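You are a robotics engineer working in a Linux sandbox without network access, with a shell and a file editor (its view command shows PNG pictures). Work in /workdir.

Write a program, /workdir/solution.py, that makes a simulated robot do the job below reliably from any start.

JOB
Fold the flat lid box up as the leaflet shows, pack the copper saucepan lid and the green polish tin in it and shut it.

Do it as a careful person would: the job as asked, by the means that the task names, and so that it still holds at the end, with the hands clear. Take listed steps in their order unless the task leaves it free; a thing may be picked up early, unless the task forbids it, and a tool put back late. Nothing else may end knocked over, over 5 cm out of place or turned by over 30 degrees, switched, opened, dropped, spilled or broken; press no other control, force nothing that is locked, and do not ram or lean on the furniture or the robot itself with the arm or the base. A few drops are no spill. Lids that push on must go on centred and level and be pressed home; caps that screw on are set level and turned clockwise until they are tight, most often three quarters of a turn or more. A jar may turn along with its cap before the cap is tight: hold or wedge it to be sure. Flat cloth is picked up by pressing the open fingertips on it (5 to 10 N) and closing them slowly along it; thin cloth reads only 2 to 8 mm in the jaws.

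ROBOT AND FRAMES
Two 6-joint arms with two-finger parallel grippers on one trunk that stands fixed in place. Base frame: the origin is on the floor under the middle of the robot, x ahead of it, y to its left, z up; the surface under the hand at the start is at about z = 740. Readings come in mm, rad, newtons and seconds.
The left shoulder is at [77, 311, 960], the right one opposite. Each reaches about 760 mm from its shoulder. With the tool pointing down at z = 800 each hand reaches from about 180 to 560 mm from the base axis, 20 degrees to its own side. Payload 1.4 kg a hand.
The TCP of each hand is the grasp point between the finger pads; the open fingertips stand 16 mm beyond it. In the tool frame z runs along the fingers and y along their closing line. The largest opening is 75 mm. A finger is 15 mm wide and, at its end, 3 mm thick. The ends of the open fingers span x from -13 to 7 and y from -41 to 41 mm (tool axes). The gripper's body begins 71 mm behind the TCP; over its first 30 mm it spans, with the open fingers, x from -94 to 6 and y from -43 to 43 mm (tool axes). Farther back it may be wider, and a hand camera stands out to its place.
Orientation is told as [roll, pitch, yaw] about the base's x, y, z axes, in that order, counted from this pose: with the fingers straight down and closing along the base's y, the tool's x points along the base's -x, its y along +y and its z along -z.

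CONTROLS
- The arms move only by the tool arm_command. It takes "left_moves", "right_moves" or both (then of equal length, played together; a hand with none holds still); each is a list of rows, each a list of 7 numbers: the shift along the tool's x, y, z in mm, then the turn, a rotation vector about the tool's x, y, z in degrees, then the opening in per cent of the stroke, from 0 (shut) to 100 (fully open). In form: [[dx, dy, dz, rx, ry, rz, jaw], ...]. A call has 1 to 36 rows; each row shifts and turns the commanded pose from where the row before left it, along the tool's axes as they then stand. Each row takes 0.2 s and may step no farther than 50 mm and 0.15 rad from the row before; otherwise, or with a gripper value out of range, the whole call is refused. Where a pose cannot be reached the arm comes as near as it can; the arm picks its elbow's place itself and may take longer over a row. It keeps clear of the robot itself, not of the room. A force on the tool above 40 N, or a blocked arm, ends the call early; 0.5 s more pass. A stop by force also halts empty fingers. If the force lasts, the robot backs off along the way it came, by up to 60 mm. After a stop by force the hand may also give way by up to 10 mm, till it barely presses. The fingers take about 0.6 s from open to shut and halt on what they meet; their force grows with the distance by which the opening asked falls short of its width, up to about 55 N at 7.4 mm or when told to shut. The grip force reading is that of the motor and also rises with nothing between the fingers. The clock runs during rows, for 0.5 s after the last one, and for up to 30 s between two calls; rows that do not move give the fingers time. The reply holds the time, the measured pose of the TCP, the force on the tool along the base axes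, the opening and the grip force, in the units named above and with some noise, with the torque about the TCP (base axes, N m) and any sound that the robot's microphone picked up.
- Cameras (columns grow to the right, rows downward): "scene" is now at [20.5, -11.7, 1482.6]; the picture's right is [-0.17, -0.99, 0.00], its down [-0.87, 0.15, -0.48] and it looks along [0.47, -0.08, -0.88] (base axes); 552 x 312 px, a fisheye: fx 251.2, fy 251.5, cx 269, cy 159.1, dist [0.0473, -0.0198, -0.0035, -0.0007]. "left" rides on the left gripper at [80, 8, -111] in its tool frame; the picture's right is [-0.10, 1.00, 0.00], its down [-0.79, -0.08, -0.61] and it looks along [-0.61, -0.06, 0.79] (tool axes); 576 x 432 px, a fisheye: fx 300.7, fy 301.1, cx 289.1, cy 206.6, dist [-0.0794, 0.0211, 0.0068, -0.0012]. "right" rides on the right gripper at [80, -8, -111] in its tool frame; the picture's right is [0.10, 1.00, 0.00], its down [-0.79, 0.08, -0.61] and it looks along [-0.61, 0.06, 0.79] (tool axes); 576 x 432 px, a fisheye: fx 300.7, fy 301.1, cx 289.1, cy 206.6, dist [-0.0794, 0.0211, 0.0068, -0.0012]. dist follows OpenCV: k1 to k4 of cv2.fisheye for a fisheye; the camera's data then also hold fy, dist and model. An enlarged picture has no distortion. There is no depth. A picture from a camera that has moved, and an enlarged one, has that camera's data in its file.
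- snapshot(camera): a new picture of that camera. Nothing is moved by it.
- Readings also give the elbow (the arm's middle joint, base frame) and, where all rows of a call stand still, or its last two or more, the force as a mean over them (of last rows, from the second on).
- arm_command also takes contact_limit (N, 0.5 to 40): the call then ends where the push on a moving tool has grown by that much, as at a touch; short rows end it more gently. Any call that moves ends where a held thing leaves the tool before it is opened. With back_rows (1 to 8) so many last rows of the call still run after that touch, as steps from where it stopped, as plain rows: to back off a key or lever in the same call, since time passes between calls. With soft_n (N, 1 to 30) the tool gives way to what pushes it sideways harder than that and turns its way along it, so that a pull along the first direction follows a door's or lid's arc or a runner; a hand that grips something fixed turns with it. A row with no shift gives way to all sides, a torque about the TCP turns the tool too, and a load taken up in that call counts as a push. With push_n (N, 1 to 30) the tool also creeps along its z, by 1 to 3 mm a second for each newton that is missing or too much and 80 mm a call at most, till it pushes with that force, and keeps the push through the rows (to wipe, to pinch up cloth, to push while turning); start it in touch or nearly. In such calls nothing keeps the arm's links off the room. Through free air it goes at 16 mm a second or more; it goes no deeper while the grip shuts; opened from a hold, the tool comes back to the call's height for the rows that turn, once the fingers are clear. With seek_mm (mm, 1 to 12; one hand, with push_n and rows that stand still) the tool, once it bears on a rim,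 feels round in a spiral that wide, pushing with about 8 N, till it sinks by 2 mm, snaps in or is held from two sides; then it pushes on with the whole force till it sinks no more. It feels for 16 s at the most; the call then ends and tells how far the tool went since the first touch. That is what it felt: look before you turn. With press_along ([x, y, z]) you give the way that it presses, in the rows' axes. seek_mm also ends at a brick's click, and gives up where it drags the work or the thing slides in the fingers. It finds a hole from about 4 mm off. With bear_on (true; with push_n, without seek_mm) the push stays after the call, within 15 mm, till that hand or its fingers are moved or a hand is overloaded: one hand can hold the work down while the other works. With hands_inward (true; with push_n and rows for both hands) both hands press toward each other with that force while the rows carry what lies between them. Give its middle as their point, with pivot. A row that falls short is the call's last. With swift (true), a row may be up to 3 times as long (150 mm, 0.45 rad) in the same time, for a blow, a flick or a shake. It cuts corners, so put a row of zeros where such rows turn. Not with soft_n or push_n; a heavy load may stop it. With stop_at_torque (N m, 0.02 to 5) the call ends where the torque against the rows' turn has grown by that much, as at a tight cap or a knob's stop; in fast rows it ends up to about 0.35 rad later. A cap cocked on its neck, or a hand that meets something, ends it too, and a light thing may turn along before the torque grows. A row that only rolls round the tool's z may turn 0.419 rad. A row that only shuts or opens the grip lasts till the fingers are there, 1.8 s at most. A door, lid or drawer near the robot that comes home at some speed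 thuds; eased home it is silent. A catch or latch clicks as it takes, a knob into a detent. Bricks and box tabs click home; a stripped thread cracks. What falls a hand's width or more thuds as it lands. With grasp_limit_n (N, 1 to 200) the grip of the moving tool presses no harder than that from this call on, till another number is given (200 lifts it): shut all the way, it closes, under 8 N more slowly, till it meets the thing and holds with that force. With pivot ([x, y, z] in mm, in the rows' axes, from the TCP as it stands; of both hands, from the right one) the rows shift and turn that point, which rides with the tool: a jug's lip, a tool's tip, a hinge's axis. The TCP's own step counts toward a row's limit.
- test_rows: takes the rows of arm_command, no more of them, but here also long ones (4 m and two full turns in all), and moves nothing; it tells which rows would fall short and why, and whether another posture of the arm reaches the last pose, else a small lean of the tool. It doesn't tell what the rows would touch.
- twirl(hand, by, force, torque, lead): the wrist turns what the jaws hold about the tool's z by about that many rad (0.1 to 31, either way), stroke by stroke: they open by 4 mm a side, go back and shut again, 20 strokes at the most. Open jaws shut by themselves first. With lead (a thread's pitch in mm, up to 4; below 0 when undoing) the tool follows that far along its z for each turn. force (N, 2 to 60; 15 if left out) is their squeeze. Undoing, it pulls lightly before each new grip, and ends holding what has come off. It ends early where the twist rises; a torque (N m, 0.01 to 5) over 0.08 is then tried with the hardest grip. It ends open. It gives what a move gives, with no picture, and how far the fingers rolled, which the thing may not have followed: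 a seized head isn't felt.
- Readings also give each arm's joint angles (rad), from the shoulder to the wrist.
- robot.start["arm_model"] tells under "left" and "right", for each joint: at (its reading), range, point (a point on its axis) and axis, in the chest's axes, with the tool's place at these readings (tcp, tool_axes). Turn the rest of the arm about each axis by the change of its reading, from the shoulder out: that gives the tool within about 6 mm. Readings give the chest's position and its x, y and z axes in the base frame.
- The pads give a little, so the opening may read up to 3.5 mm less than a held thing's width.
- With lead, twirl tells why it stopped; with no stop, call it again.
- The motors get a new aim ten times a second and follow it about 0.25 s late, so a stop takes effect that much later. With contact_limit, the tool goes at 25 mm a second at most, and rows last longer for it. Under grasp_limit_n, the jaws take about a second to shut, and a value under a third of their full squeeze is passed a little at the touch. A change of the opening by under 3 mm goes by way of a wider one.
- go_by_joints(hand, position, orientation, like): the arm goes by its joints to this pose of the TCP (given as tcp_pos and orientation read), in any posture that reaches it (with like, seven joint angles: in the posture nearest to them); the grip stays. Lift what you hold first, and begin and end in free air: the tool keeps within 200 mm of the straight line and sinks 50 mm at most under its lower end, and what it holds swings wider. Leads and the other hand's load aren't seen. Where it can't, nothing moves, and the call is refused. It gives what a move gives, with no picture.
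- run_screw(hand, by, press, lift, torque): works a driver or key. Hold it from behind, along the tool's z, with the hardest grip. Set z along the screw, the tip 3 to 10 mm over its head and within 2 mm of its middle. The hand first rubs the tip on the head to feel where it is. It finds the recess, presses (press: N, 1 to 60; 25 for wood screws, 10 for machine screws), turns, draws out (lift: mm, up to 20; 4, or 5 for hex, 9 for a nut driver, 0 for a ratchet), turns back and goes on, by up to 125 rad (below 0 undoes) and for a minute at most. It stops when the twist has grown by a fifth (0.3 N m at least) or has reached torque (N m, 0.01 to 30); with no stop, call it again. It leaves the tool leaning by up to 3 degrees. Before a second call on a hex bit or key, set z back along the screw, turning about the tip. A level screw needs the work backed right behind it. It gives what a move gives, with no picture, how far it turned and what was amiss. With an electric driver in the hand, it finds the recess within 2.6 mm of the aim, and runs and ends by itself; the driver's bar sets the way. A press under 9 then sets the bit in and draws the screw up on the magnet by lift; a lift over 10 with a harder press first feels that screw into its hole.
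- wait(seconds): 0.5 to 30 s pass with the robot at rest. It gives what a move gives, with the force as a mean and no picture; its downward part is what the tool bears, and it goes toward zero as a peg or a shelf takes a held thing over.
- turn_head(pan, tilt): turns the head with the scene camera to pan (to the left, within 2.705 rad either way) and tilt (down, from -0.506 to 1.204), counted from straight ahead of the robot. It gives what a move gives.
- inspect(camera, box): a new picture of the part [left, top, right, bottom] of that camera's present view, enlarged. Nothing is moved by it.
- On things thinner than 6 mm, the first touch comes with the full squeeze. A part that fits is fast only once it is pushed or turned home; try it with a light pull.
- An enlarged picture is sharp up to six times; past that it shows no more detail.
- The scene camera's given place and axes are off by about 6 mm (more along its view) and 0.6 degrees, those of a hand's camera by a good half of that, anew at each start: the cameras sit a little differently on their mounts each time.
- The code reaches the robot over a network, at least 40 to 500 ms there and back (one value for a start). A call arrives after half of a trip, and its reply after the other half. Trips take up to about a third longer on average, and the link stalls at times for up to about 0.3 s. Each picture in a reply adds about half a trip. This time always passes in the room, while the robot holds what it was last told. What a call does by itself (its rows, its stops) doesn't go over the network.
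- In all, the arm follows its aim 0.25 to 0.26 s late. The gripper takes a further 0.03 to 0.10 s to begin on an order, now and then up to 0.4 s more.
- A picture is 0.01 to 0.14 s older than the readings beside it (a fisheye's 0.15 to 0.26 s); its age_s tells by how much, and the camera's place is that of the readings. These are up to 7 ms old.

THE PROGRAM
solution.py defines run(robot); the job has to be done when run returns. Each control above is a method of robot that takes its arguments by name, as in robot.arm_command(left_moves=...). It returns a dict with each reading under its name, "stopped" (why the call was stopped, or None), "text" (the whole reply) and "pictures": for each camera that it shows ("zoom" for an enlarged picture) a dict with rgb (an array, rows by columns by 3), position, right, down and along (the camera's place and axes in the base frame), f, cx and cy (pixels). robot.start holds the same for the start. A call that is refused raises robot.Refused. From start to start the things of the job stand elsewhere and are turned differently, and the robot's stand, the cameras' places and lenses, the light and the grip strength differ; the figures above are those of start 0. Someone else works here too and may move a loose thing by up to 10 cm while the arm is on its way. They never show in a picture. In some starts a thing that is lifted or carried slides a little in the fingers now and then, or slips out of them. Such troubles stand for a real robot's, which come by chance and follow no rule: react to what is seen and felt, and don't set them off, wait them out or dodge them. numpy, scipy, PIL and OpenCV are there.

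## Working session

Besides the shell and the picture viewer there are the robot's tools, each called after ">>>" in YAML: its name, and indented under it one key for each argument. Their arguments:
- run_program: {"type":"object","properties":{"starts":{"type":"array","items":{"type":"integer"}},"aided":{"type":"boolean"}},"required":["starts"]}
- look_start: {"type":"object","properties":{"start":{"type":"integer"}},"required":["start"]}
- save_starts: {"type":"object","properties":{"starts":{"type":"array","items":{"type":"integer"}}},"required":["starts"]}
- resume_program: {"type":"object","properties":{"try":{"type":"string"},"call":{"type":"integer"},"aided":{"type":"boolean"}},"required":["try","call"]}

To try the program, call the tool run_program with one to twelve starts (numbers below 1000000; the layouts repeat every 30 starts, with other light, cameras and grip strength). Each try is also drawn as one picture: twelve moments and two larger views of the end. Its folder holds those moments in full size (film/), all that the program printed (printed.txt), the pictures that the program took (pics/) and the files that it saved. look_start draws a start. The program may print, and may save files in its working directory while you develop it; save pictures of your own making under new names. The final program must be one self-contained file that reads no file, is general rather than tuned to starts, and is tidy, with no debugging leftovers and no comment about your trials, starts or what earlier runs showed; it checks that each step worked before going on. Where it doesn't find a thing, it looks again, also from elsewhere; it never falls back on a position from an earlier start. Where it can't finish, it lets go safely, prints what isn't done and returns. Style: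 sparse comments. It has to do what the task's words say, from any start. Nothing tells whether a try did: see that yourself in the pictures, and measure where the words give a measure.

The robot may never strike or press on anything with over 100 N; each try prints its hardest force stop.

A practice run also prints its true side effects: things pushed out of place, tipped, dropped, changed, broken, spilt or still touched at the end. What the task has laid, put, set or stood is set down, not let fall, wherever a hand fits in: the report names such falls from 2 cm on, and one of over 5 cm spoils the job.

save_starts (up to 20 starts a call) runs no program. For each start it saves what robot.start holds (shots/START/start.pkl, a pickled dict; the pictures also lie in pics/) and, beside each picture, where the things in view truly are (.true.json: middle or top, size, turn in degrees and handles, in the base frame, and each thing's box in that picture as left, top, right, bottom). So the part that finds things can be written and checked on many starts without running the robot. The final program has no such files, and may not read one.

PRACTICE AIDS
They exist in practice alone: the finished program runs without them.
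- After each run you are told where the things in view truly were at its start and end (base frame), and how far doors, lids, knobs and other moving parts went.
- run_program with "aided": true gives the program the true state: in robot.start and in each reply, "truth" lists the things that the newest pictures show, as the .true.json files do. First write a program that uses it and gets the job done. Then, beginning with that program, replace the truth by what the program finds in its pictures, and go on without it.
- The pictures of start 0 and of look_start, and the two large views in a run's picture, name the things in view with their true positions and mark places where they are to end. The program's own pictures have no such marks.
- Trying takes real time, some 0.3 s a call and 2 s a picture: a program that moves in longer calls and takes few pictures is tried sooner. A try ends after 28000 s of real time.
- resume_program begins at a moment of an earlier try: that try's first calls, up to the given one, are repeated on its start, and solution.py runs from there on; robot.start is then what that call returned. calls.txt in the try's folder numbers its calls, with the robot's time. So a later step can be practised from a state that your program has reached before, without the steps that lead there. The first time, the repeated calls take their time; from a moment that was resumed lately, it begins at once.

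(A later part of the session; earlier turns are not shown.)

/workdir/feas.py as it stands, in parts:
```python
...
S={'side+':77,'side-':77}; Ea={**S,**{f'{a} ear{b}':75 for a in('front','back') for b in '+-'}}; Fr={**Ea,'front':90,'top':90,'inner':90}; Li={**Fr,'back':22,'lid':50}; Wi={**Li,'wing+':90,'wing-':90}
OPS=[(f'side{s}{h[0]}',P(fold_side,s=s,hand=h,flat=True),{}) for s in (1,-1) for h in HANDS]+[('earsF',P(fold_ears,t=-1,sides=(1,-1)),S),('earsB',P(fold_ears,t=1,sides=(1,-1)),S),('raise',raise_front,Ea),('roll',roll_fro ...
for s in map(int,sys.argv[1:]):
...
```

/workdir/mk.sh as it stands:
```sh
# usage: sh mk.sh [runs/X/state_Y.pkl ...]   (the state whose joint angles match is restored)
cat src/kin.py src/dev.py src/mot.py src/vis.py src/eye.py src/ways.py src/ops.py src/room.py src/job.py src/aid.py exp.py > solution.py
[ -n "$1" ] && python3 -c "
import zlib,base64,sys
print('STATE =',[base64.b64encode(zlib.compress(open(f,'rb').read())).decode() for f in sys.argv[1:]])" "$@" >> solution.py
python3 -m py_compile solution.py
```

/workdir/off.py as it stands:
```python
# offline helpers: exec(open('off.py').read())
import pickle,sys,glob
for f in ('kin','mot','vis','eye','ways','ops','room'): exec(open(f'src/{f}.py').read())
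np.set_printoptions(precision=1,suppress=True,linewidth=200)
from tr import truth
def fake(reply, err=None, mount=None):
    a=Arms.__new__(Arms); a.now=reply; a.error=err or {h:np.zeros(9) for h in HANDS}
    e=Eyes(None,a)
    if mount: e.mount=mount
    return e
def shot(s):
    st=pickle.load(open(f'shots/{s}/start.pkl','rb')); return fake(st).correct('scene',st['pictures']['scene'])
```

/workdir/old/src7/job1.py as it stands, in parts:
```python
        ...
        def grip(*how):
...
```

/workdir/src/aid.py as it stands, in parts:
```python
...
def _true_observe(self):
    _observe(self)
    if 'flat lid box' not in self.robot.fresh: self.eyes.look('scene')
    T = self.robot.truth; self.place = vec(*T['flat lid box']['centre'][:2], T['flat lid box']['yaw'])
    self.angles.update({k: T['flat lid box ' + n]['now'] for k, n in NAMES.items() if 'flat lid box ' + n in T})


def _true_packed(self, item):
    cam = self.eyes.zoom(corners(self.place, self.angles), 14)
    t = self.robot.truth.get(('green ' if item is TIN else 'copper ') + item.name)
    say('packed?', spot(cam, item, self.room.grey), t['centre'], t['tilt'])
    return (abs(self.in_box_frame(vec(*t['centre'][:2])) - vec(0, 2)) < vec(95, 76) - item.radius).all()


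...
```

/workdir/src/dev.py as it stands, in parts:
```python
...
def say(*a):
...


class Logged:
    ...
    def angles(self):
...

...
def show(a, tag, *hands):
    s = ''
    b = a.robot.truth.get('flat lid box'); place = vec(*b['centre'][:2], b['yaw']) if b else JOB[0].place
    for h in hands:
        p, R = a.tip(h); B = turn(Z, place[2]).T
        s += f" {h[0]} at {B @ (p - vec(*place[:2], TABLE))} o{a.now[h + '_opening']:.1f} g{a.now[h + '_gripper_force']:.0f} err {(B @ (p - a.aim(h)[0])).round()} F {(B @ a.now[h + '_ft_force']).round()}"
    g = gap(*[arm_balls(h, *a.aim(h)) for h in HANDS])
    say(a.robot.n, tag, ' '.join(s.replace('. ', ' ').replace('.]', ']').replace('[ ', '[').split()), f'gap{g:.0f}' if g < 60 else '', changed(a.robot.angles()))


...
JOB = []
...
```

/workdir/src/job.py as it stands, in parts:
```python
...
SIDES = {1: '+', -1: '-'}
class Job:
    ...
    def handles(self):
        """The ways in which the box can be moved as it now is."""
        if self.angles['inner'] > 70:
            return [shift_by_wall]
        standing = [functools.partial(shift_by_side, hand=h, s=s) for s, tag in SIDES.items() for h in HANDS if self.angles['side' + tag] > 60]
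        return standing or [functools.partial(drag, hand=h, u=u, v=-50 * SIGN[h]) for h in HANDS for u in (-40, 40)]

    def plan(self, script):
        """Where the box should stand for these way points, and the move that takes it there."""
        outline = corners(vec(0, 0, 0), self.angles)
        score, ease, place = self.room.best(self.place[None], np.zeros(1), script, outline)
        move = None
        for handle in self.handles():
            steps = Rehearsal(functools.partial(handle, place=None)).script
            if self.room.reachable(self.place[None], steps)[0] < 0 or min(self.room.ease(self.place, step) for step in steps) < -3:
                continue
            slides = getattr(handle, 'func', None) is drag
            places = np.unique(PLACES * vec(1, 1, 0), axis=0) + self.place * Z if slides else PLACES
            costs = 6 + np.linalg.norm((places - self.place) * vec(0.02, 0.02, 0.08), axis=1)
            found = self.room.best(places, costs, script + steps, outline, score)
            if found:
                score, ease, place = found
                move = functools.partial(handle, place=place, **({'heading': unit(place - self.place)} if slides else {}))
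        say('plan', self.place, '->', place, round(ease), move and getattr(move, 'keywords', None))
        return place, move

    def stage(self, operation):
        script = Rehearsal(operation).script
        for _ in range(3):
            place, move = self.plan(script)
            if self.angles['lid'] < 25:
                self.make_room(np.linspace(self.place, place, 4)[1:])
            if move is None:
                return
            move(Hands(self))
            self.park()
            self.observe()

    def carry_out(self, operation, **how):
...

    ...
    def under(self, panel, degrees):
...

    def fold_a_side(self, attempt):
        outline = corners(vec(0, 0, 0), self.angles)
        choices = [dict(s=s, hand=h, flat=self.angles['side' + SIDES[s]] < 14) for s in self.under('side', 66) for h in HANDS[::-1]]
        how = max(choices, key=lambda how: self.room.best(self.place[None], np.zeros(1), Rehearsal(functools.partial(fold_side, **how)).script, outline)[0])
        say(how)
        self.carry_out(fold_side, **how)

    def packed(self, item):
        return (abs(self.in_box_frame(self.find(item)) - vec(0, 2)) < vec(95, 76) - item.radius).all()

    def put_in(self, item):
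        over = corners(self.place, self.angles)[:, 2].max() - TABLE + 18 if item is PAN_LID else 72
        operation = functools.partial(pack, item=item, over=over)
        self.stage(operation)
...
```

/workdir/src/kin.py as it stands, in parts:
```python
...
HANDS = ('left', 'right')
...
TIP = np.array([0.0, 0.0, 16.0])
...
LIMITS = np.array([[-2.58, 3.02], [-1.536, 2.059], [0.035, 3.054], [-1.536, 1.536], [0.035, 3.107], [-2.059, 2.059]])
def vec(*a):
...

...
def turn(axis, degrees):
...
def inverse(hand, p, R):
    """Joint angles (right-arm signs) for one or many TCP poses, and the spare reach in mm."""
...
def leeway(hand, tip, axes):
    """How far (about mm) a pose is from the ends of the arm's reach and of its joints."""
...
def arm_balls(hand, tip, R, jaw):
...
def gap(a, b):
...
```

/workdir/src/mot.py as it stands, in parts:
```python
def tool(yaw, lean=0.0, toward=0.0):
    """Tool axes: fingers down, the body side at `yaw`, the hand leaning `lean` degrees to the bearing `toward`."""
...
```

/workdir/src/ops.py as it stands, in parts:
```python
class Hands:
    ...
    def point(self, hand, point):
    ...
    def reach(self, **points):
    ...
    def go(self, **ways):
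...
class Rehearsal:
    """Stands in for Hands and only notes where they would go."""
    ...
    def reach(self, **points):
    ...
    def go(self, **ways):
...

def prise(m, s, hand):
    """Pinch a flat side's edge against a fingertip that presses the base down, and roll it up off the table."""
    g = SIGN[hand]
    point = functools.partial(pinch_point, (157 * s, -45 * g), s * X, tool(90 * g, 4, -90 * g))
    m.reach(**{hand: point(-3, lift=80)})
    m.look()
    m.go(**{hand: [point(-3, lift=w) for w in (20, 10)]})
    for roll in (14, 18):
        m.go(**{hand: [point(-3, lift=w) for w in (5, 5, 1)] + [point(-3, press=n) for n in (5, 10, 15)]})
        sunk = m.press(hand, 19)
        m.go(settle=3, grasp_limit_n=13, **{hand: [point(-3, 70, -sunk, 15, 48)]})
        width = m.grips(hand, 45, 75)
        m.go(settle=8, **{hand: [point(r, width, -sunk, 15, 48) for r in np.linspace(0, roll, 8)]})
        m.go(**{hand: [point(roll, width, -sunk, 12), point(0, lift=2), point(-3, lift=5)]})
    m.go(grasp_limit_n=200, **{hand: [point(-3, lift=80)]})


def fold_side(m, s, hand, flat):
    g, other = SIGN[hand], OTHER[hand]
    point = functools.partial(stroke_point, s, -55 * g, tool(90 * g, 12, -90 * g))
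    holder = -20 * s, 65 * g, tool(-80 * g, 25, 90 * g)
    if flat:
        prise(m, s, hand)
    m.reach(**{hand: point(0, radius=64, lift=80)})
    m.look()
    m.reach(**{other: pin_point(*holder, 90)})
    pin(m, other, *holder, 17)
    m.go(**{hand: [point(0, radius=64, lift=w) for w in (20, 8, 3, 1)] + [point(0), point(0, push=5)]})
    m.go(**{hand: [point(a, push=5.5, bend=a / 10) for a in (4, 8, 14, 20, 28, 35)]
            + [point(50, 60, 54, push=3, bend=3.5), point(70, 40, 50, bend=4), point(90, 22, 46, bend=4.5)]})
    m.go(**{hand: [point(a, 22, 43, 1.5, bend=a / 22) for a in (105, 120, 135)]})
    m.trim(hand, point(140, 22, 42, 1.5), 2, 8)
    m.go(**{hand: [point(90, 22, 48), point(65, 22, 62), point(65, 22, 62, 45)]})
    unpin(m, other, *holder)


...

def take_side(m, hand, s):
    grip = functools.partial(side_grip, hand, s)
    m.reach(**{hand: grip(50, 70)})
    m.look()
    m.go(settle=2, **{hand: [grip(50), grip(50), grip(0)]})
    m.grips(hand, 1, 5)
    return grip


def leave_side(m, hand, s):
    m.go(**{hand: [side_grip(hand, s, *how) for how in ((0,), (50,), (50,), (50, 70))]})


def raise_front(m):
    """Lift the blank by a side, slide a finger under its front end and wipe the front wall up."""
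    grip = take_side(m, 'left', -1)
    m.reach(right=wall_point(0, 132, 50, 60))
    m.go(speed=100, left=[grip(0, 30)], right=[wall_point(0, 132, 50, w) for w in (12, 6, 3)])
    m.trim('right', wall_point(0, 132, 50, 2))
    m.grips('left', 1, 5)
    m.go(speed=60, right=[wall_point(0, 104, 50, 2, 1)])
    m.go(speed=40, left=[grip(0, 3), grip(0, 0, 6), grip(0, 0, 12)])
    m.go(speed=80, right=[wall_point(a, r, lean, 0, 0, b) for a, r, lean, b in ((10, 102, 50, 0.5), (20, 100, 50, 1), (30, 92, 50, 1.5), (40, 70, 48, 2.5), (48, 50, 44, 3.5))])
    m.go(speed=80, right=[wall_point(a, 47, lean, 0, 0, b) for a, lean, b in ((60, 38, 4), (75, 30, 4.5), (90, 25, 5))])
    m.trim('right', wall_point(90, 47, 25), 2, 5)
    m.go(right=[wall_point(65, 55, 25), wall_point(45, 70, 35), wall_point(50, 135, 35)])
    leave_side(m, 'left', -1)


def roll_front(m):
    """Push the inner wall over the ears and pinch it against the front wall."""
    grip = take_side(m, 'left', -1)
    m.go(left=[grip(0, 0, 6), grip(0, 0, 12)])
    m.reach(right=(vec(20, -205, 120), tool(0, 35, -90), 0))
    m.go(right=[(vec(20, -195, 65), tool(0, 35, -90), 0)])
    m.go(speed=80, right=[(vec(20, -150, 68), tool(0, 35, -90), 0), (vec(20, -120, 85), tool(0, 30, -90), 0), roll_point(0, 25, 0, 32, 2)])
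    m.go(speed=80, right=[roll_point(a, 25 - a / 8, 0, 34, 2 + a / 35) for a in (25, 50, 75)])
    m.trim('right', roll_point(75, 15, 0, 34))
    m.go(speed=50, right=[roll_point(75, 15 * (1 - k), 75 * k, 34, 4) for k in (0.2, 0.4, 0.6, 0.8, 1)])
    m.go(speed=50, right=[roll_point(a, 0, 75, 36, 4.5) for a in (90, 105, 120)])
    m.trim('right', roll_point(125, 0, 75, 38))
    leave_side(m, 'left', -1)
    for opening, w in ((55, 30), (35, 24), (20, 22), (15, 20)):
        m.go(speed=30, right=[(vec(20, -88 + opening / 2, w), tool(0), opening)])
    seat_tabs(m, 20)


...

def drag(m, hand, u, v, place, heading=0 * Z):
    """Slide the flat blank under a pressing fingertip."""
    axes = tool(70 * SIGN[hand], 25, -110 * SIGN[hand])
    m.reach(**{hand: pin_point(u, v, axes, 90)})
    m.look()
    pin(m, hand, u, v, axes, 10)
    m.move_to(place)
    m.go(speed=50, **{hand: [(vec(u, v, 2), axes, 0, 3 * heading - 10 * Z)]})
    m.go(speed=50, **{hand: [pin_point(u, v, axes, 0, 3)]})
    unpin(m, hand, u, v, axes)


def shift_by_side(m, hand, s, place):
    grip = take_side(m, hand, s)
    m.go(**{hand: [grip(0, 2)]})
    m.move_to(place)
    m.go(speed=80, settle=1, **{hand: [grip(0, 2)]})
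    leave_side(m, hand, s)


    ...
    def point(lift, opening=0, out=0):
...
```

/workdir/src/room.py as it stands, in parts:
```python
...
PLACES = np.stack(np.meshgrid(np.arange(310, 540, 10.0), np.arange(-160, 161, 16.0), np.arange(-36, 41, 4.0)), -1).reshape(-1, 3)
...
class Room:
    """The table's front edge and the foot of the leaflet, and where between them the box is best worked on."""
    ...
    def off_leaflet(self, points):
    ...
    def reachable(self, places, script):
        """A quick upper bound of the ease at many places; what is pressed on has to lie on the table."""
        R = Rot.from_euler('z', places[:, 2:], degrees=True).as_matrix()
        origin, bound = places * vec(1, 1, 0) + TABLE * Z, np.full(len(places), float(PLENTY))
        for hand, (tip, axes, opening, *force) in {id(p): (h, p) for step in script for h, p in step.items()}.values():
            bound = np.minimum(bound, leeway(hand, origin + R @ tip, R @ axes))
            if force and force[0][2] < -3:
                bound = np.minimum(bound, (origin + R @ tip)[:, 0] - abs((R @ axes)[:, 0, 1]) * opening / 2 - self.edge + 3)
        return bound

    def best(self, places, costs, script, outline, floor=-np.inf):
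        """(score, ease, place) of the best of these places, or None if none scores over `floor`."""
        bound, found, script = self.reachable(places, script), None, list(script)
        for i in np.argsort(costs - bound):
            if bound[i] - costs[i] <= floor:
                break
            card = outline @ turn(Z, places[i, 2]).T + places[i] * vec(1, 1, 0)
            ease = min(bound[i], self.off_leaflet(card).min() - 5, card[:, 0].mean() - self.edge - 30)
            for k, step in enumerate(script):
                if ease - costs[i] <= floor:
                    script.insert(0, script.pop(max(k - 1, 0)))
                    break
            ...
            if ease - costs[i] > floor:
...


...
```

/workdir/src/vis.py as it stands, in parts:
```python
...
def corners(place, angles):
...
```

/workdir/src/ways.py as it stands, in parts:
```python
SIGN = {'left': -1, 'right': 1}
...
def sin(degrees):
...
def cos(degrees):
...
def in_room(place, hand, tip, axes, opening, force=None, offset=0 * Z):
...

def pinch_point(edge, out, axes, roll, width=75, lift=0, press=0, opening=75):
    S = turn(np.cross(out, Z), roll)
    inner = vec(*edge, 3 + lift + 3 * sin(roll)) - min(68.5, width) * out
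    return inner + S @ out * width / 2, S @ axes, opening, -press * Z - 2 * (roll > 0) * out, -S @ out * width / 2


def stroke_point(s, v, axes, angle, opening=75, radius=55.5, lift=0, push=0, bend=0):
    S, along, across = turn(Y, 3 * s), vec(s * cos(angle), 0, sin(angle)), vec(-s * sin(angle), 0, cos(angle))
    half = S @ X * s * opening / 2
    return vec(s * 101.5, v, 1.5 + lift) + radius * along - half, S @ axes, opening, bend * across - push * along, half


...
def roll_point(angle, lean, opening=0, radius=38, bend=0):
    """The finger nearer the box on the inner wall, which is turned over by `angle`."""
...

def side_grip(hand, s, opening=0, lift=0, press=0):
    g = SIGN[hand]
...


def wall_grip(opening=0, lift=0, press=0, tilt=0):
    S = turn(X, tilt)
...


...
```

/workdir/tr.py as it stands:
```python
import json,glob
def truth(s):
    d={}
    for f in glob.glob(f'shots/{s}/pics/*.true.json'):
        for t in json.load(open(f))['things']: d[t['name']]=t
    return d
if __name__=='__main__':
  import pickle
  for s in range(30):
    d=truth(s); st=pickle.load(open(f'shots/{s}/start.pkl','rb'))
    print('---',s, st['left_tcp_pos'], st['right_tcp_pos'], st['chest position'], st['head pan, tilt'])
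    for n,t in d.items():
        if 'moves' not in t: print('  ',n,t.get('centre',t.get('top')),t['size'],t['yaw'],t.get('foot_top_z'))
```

```bash
cd /workdir && python3 - <<'EOF'
s=open('/workdir/src/ops.py').read()
a=s.index("def drag("); b=s.index("def shift_by_side(")
s=s[:a]+s[b:]
s=s.replace("def prise(m, s, hand):","def prise(m, s, hand, lean):").replace("tool(90 * g, 4, -90 * g))","tool(90 * g, lean, -90 * g))")
s=s.replace("def fold_side(m, s, hand, flat):","def fold_side(m, s, hand, flat, roll, lean):").replace("prise(m, s, hand)\n","prise(m, s, hand, lean)\n")
s=s.replace("stroke_point, s, -55 * g, tool(90 * g, 12, -90 * g))","stroke_point, s, -42 * g, tool(90 * g, 25, -90 * g), roll)")
s=s.replace("holder = -20 * s, 65 * g, tool(-80 * g, 25, 90 * g)","holder = -10 * s, 22 * g, tool(-90 * g, 42, 90 * g)")
s=s.replace("[point(0), point(0, push=5)]","[point(0), point(0, push=6)]").replace("push=5.5, bend=a / 10","push=6.5, bend=a / 10")
# side clamped leaning outward while the front wall passes the ears
s=s.replace('''    grip = take_side(m, 'left', -1)
    m.reach(right=wall_point''','''    grip = take_side(m, 'left', -1)
    m.reach(right=wall_point''')
s=s.replace("    m.go(speed=80, right=[roll_point(a, 25 - a / 8","    m.go(speed=80, left=[grip(0, 0, 12, 90)])\n    m.go(speed=80, right=[roll_point(a, 25 - a / 8")
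s=s.replace("    leave_side(m, 'left', -1)\n    for opening","    leave_side(m, 'left', -1, 90)\n    for opening")
s=s.replace("def leave_side(m, hand, s):","def leave_side(m, hand, s, angle=74):").replace("side_grip(hand, s, *how) for","side_grip(hand, s, *how, angle=angle) for")
s=s.replace("def take_side(m, hand, s):\n    grip = functools.partial(side_grip, hand, s)","def take_side(m, hand, s, angle=74):\n    grip = functools.partial(side_grip, hand, s, angle=angle)").replace("grip(0, 0, 12, 90)","grip(0, 0, 12, angle=90)")
s=s.replace("    grip = take_side(m, hand, s)\n","    grip = take_side(m, hand, s, 88)\n").replace("    leave_side(m, hand, s)\n","    leave_side(m, hand, s, 88)\n")
open('/workdir/src/ops.py','w').write(s)
s=open('/workdir/src/ways.py').read()
s=s.replace("def stroke_point(s, v, axes, angle,","def stroke_point(s, v, axes, roll, angle,").replace("turn(Y, 3 * s), vec(s * cos","turn(Y, s * np.interp(angle, (30, 70), (roll, 3))), vec(s * cos")
a=s.index("def side_grip("); b=s.index("def wall_grip(")
s=s[:a]+'''def side_grip(hand, s, opening=0, lift=0, press=0, angle=90):
    g = SIGN[hand]
    return vec(s * (101.5 + 23 * cos(angle) + opening / 8), -30 * g, 24 + lift), turn(Y, s * (90 - angle)) @ tool(90 * g, 32, -90 * g), opening, -press * Z


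'''+s[b:]
open('/workdir/src/ways.py','w').write(s)
s=open('/workdir/src/room.py').read()
s=s.replace("(origin + R @ tip)[:, 0] - abs((R @ axes)[:, 0, 1]) * opening / 2 - self.edge + 3","(origin + R @ tip)[:, 0] - self.edge + 3")
open('/workdir/src/room.py','w').write(s)
s=open('/workdir/src/job.py').read()
s=s.replace("        standing = [functools","        return [functools").replace("        return standing or [functools.partial(drag, hand=h, u=u, v=-50 * SIGN[h]) for h in HANDS for u in (-40, 40)]\n","")
a=s.index("            slides = "); b=s.index("        say('plan'")
s=s[:a]+'''            costs = 6 + np.linalg.norm((PLACES - self.place) * vec(0.02, 0.02, 0.08), axis=1)
            found = self.room.best(PLACES, costs, script + steps, outline, score)
            if found:
                score, ease, place = found
                move = functools.partial(handle, place=place)
'''+s[b:]
s=s.replace("move and getattr(move, 'keywords', None))","move and [v for k, v in move.keywords.items() if k != 'place'])")
a=s.index("    def fold_a_side("); b=s.index("    def packed(")
s=s[:a]+'''    def fold_a_side(self, attempt):
        """Choose the side, the hand and its posture: the more upright for prising and the more rolled for the stroke, the better."""
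        choices = [dict(s=s, hand=h, flat=self.angles['side' + SIDES[s]] < 14, roll=roll, lean=lean)
                   for roll, lean in ((12, 4), (12, 18), (3, 18)) for s in self.under('side', 66) for h in HANDS[::-1]]
        scores = []
        for how in choices:
            scores.append(self.plan(Rehearsal(functools.partial(fold_side, **how)).script)[0])
            if scores[-1] > 6:
                break
        say(choices[np.argmax(scores)])
        self.carry_out(fold_side, **choices[np.argmax(scores)])

'''+s[b:]
s=s.replace("        return place, move","        return score, place, move").replace("            place, move = self.plan","            _, place, move = self.plan")
open('/workdir/src/job.py','w').write(s)
s=open('/workdir/src/aid.py').read()
s=s.replace("""T = self.robot.truth; self.place = vec(*T['flat lid box']['centre'][:2], T['flat lid box']['yaw'])
""","""T = self.robot.truth; true = vec(*T['flat lid box']['centre'][:2], T['flat lid box']['yaw'])
    if not hasattr(self, 'off'): self.off = (self.place - true) * (not self.arms.error['left'].any())
    self.place = true + self.off
""").replace("vec(*t['centre'][:2]))","vec(*t['centre'][:2]) + self.off[:2])")
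open('/workdir/src/aid.py','w').write(s)
s=open('/workdir/src/dev.py').read()
s=s.replace("place = vec(*b['centre'][:2], b['yaw']) if b","place = vec(*b['centre'][:2], b['yaw']) + getattr(JOB[0], 'off', 0) if b")
open('/workdir/src/dev.py','w').write(s)
EOF
cat > f2.py <<'EOF'
exec(open('off.py').read())
from functools import partial as P
V=[(s,h,r,l) for r,l in ((12,4),(12,18),(3,18)) for s in (1,-1) for h in HANDS]
SC=[Rehearsal(P(fold_side,s=s,hand=h,flat=True,roll=r,lean=l)).script for s,h,r,l in V]
for v,sc in list(zip(V,SC))[:4]: print(v,round(min(gap(*[arm_balls(h,*in_room(vec(390-40*v[0],0,0),h,*p)) for h,p in st.items()]) for st in sc if len(st)>1)))
for s in range(30):
    room=Room(shot(s)); b=truth(s)['flat lid box']; pl=vec(*b['centre'][:2],b['yaw']); room.free+=40
    e=[round(room.best(pl[None],np.zeros(1),sc,corners(vec(0,0,0),{}))[0]) for sc in SC]
    print(s,[(max(e[i:i+4]),'+l +r -l -r'.split()[np.argmax(e[i:i+4])]) for i in (0,4,8)][:1 if max(e[:4])>8 else 3],end=' | ')
EOF
python3 f2.py | tr -d "'"
```

```text
(1, left, 12, 4) 30
(1, right, 12, 4) 30
(-1, left, 12, 4) 25
(-1, right, 12, 4) 25
0 [(18, -r)] | 1 [(18, +r)] | 2 [(-36, -r), (-36, -r), (-26, -r)] | 3 [(18, -l)] | 4 [(18, -l)] | 5 [(18, +l)] | 6 [(4, +r), (4, +r), (18, +r)] | 7 [(18, -l)] | 8 [(18, -l)] | 9 [(18, -r)] | 10 [(18, -l)] | 11 [(18, -l)] | 12 [(18, -l)] | 13 [(18, +l)] | 14 [(18, +l)] | 15 [(-29, +r), (0, -l), (0, -l)] | 16 [(-7, -r), (-7, -r), (-1, -r)] | 17 [(18, -l)] | 18 [(18, -l)] | 19 [(18, -r)] | 20 [(18, -r)] | 21 [(18, -l)] | 22 [(9, +l)] | 23 [(18, -l)] | 24 [(18, -r)] | 25 [(18, -l)] | 26 [(18, -l)] | 27 [(1, -r), (1, -r), (6, -r)] | 28 [(18, -r)] | 29 [(16, -l)] | 
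```

```bash
cd /workdir && cat >> off.py <<'EOF'
def worst(room,pl,sc):
    o=''
    for h in HANDS:
        L=[(leeway(h,*in_room(pl,h,*st[h])[:2]),i) for i,st in enumerate(sc) if h in st]
        if not L: continue
        l,i=min(L); t,A,_=in_room(pl,h,*sc[i][h]); q,sp=inverse(h,t-A@TIP,A); m=np.minimum(q-LIMITS[:,0],LIMITS[:,1]-q)
        o+=f" {h[0]}:{l:.0f}@{i}({'reach' if sp<120*m.min() else 'q%d'%(m.argmin()+1)})"
    e=[room.ease(pl,st) for st in sc]
    return o+f' all:{min(e):.0f}@{np.argmin(e)}'
EOF
cat > f2.py <<'EOF'
exec(open('off.py').read())
from functools import partial as P
for s in (2,15,16,27):
    room=Room(shot(s)); b=truth(s)['flat lid box']; pl=vec(*b['centre'][:2],b['yaw']); room.free+=40
    print(s,*[f'| {k}{h[0]}'+worst(room,pl,Rehearsal(P(fold_side,s=k,hand=h,flat=True,roll=12,lean=4)).script) for k,h in ((-1,'left'),(-1,'right'))])
EOF
python3 f2.py
```

```text
2 | -1l l:-77@0(reach) r:-19@41(q6) all:-188@49 | -1r l:64@73(reach) r:-36@56(q6) all:-36@56
15 | -1l l:-31@36(reach) r:104@44(q5) all:-31@36 | -1r l:-29@73(reach) r:60@53(q3) all:-29@73
16 | -1l l:-38@0(reach) r:2@44(q6) all:-67@49 | -1r l:82@73(reach) r:-7@56(q6) all:-7@56
27 | -1l l:-13@0(reach) r:-25@73(q4) all:-91@46 | -1r l:104@73(reach) r:1@56(q6) all:1@56
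```

```bash
cd /workdir && python3 - <<'EOF'
s=open('/workdir/src/ops.py').read()
s=s.replace("def prise(m, s, hand, lean):","def prise(m, s, hand, axes):").replace("    g = SIGN[hand]\n    point = functools.partial(pinch_point, (157 * s, -45 * g), s * X, tool(90 * g, lean, -90 * g))","    point = functools.partial(pinch_point, (157 * s, -45 * SIGN[hand]), s * X, axes)")
s=s.replace("def fold_side(m, s, hand, flat, roll, lean):","def fold_side(m, s, hand, flat, roll, lean, yaw):").replace("prise(m, s, hand, lean)\n","prise(m, s, hand, tool(yaw * g, lean, -90 * g))\n")
s=s.replace("tool(90 * g, 25, -90 * g), roll)","tool(yaw * g, 25 if yaw > 0 else 12, -90 * g), roll)")
open('/workdir/src/ops.py','w').write(s)
s=open('/workdir/src/ways.py').read()
s=s.replace("def pinch_point(","def corner_drop(axes):\n    \"\"\"How far the lowest corner of a leaning fingertip lies under the tip's middle.\"\"\"\n    return max(-7 * axes[2, 0], 13 * axes[2, 0])\n\n\ndef pinch_point(")
s=s.replace("inner = vec(*edge, 3 + lift + 3 * sin(roll))","inner = vec(*edge, 2.5 + corner_drop(axes) + lift + 3 * sin(roll))").replace("vec(s * 101.5, v, 1.5 + lift)","vec(s * 101.5, v, corner_drop(axes) - 0.5 + lift)")
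open('/workdir/src/ways.py','w').write(s)
s=open('/workdir/src/job.py').read()
s=s.replace("roll=roll, lean=lean)","roll=roll, lean=lean, yaw=yaw)").replace("for roll, lean in ((12, 4), (12, 18), (3, 18))","for roll, lean, yaw in ((12, 4, 90), (12, 0, -90), (12, 24, 90), (3, 24, 90))")
open('/workdir/src/job.py','w').write(s)
s=open('/workdir/src/room.py').read()
s=s.replace("""            ease = min(bound[i], self.off_leaflet(card).min() - 5, card[:, 0].mean() - self.edge - 30)
""","""            ease = min(bound[i], self.off_leaflet(card).min() - 5, card[:, 0].mean() - self.edge - 30) if costs[i] else bound[i]
""")
open('/workdir/src/room.py','w').write(s)
EOF
cat > f2.py <<'EOF'
exec(open('off.py').read())
from functools import partial as P
for s,k,h,r,l,y in ((2,-1,'right',12,0,-90),(16,-1,'right',12,0,-90),(27,-1,'right',12,0,-90),(15,-1,'left',12,24,90),(6,1,'right',3,24,90)):
    room=Room(shot(s)); b=truth(s)['flat lid box']; pl=vec(*b['centre'][:2],b['yaw'])
    print(s,worst(room,pl,Rehearsal(P(fold_side,s=k,hand=h,flat=True,roll=r,lean=l,yaw=y)).script))
EOF
python3 f2.py; sed -i 's/flat=True)/flat=True,roll=12,lean=4,yaw=90)/' feas.py; python3 feas.py 6 20 | cut -d' ' -f1,3- | sed 's/worst.*//' | tr -s ' ' | tr '\n' ' '; sh mk.sh
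```

```text
2  l:64@73(reach) r:67@71(q4) all:64@73
16  l:82@73(reach) r:78@71(q4) all:78@71
27  l:104@73(reach) r:62@36(q4) all:62@36
15  l:13@36(reach) r:104@44(q5) all:13@36
6  l:135@49(q3) r:47@71(q4) all:47@71
start 194.0 side1l 18 [330. 0. 0.]  side1r 18 [350. -32. 0.]  side-1l 18 [410. 0. 0.]  side-1r 18 [410. 0. 0.]  earsF 18 [410. 0. 0.]  earsB 18 [370. -16. 4.]  raise 17 [410. 0. 0.]  roll 17 [410. 0. 0.]  lock 18 [410. 0. 0.]  crease 18 [400. 0. 8.]  lid 18 [410. 0. 0.]  wing+ 18 [400. 0. 28.]  wing- 18 [440. -80. 20.]  flap 18 [410. 0. -8.]  close 18 [400. 0. 0.]  start 334.0 side1l 18 [390. 80. 8.]  side1r 18 [380. -48. -8.]  side-1l 18 [480. 0. 0.]  side-1r 18 [480. 0. 0.]  earsF 18 [410. 0. 0.]  earsB 18 [410. 0. 0.]  raise 18 [460. 0. 0.]  roll 18 [460. -64. 0.]  lock 18 [410. 0. 0.]  crease 18 [410. 0. 0.]  lid 18 [410. 0. 0.]  wing+ 18 [410. 0. 28.]  wing- 18 [440. -80. 20.]  flap 18 [410. 0. -8.]  close 18 [400. 0. 0.]  
```

```bash
cd /workdir && ls && wc -l src/*.py && cat mk.sh brief.sh exp.py
```

```text
__pycache__
an1.py
an2.py
an3.py
an3b.py
an4.py
brief.sh
cal.pkl
cam.py
exp.py
exp_pinch.py
f1.py
f2.py
feas.py
last.sh
mk.sh
mont.py
off.py
old
ortho.py
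pics
plan.py
runs
shots
solution.py
src
start0
t.py
t2.py
t3.py
tr.py
   31 src/aid.py
  104 src/dev.py
  154 src/eye.py
  233 src/job.py
  156 src/kin.py
  117 src/mot.py
  329 src/ops.py
   88 src/room.py
  112 src/vis.py
  125 src/ways.py
 1449 total
# usage: sh mk.sh [runs/X/state_Y.pkl ...]   (the state whose joint angles match is restored)
cat src/kin.py src/dev.py src/mot.py src/vis.py src/eye.py src/ways.py src/ops.py src/room.py src/job.py src/aid.py exp.py > solution.py
[ -n "$1" ] && python3 -c "
import zlib,base64,sys
print('STATE =',[base64.b64encode(zlib.compress(open(f,'rb').read())).decode() for f in sys.argv[1:]])" "$@" >> solution.py
python3 -m py_compile solution.py
# usage: sh brief.sh runprefix  -> steps, misses
for d in runs/$1*; do echo "$d: $(grep -E 'MARK|MISSED|Error|Unfinished|DONE' $d/out.txt | sed -E 's/== MARK ([^ ]*) call ([0-9]*).*/\1@\2/' | cut -c1-${2:-110} | tr '\n' ' ')"; done


Job.observe, Job.packed = _true_observe, _true_packed


def go(job, a, robot):
    job.work()
```

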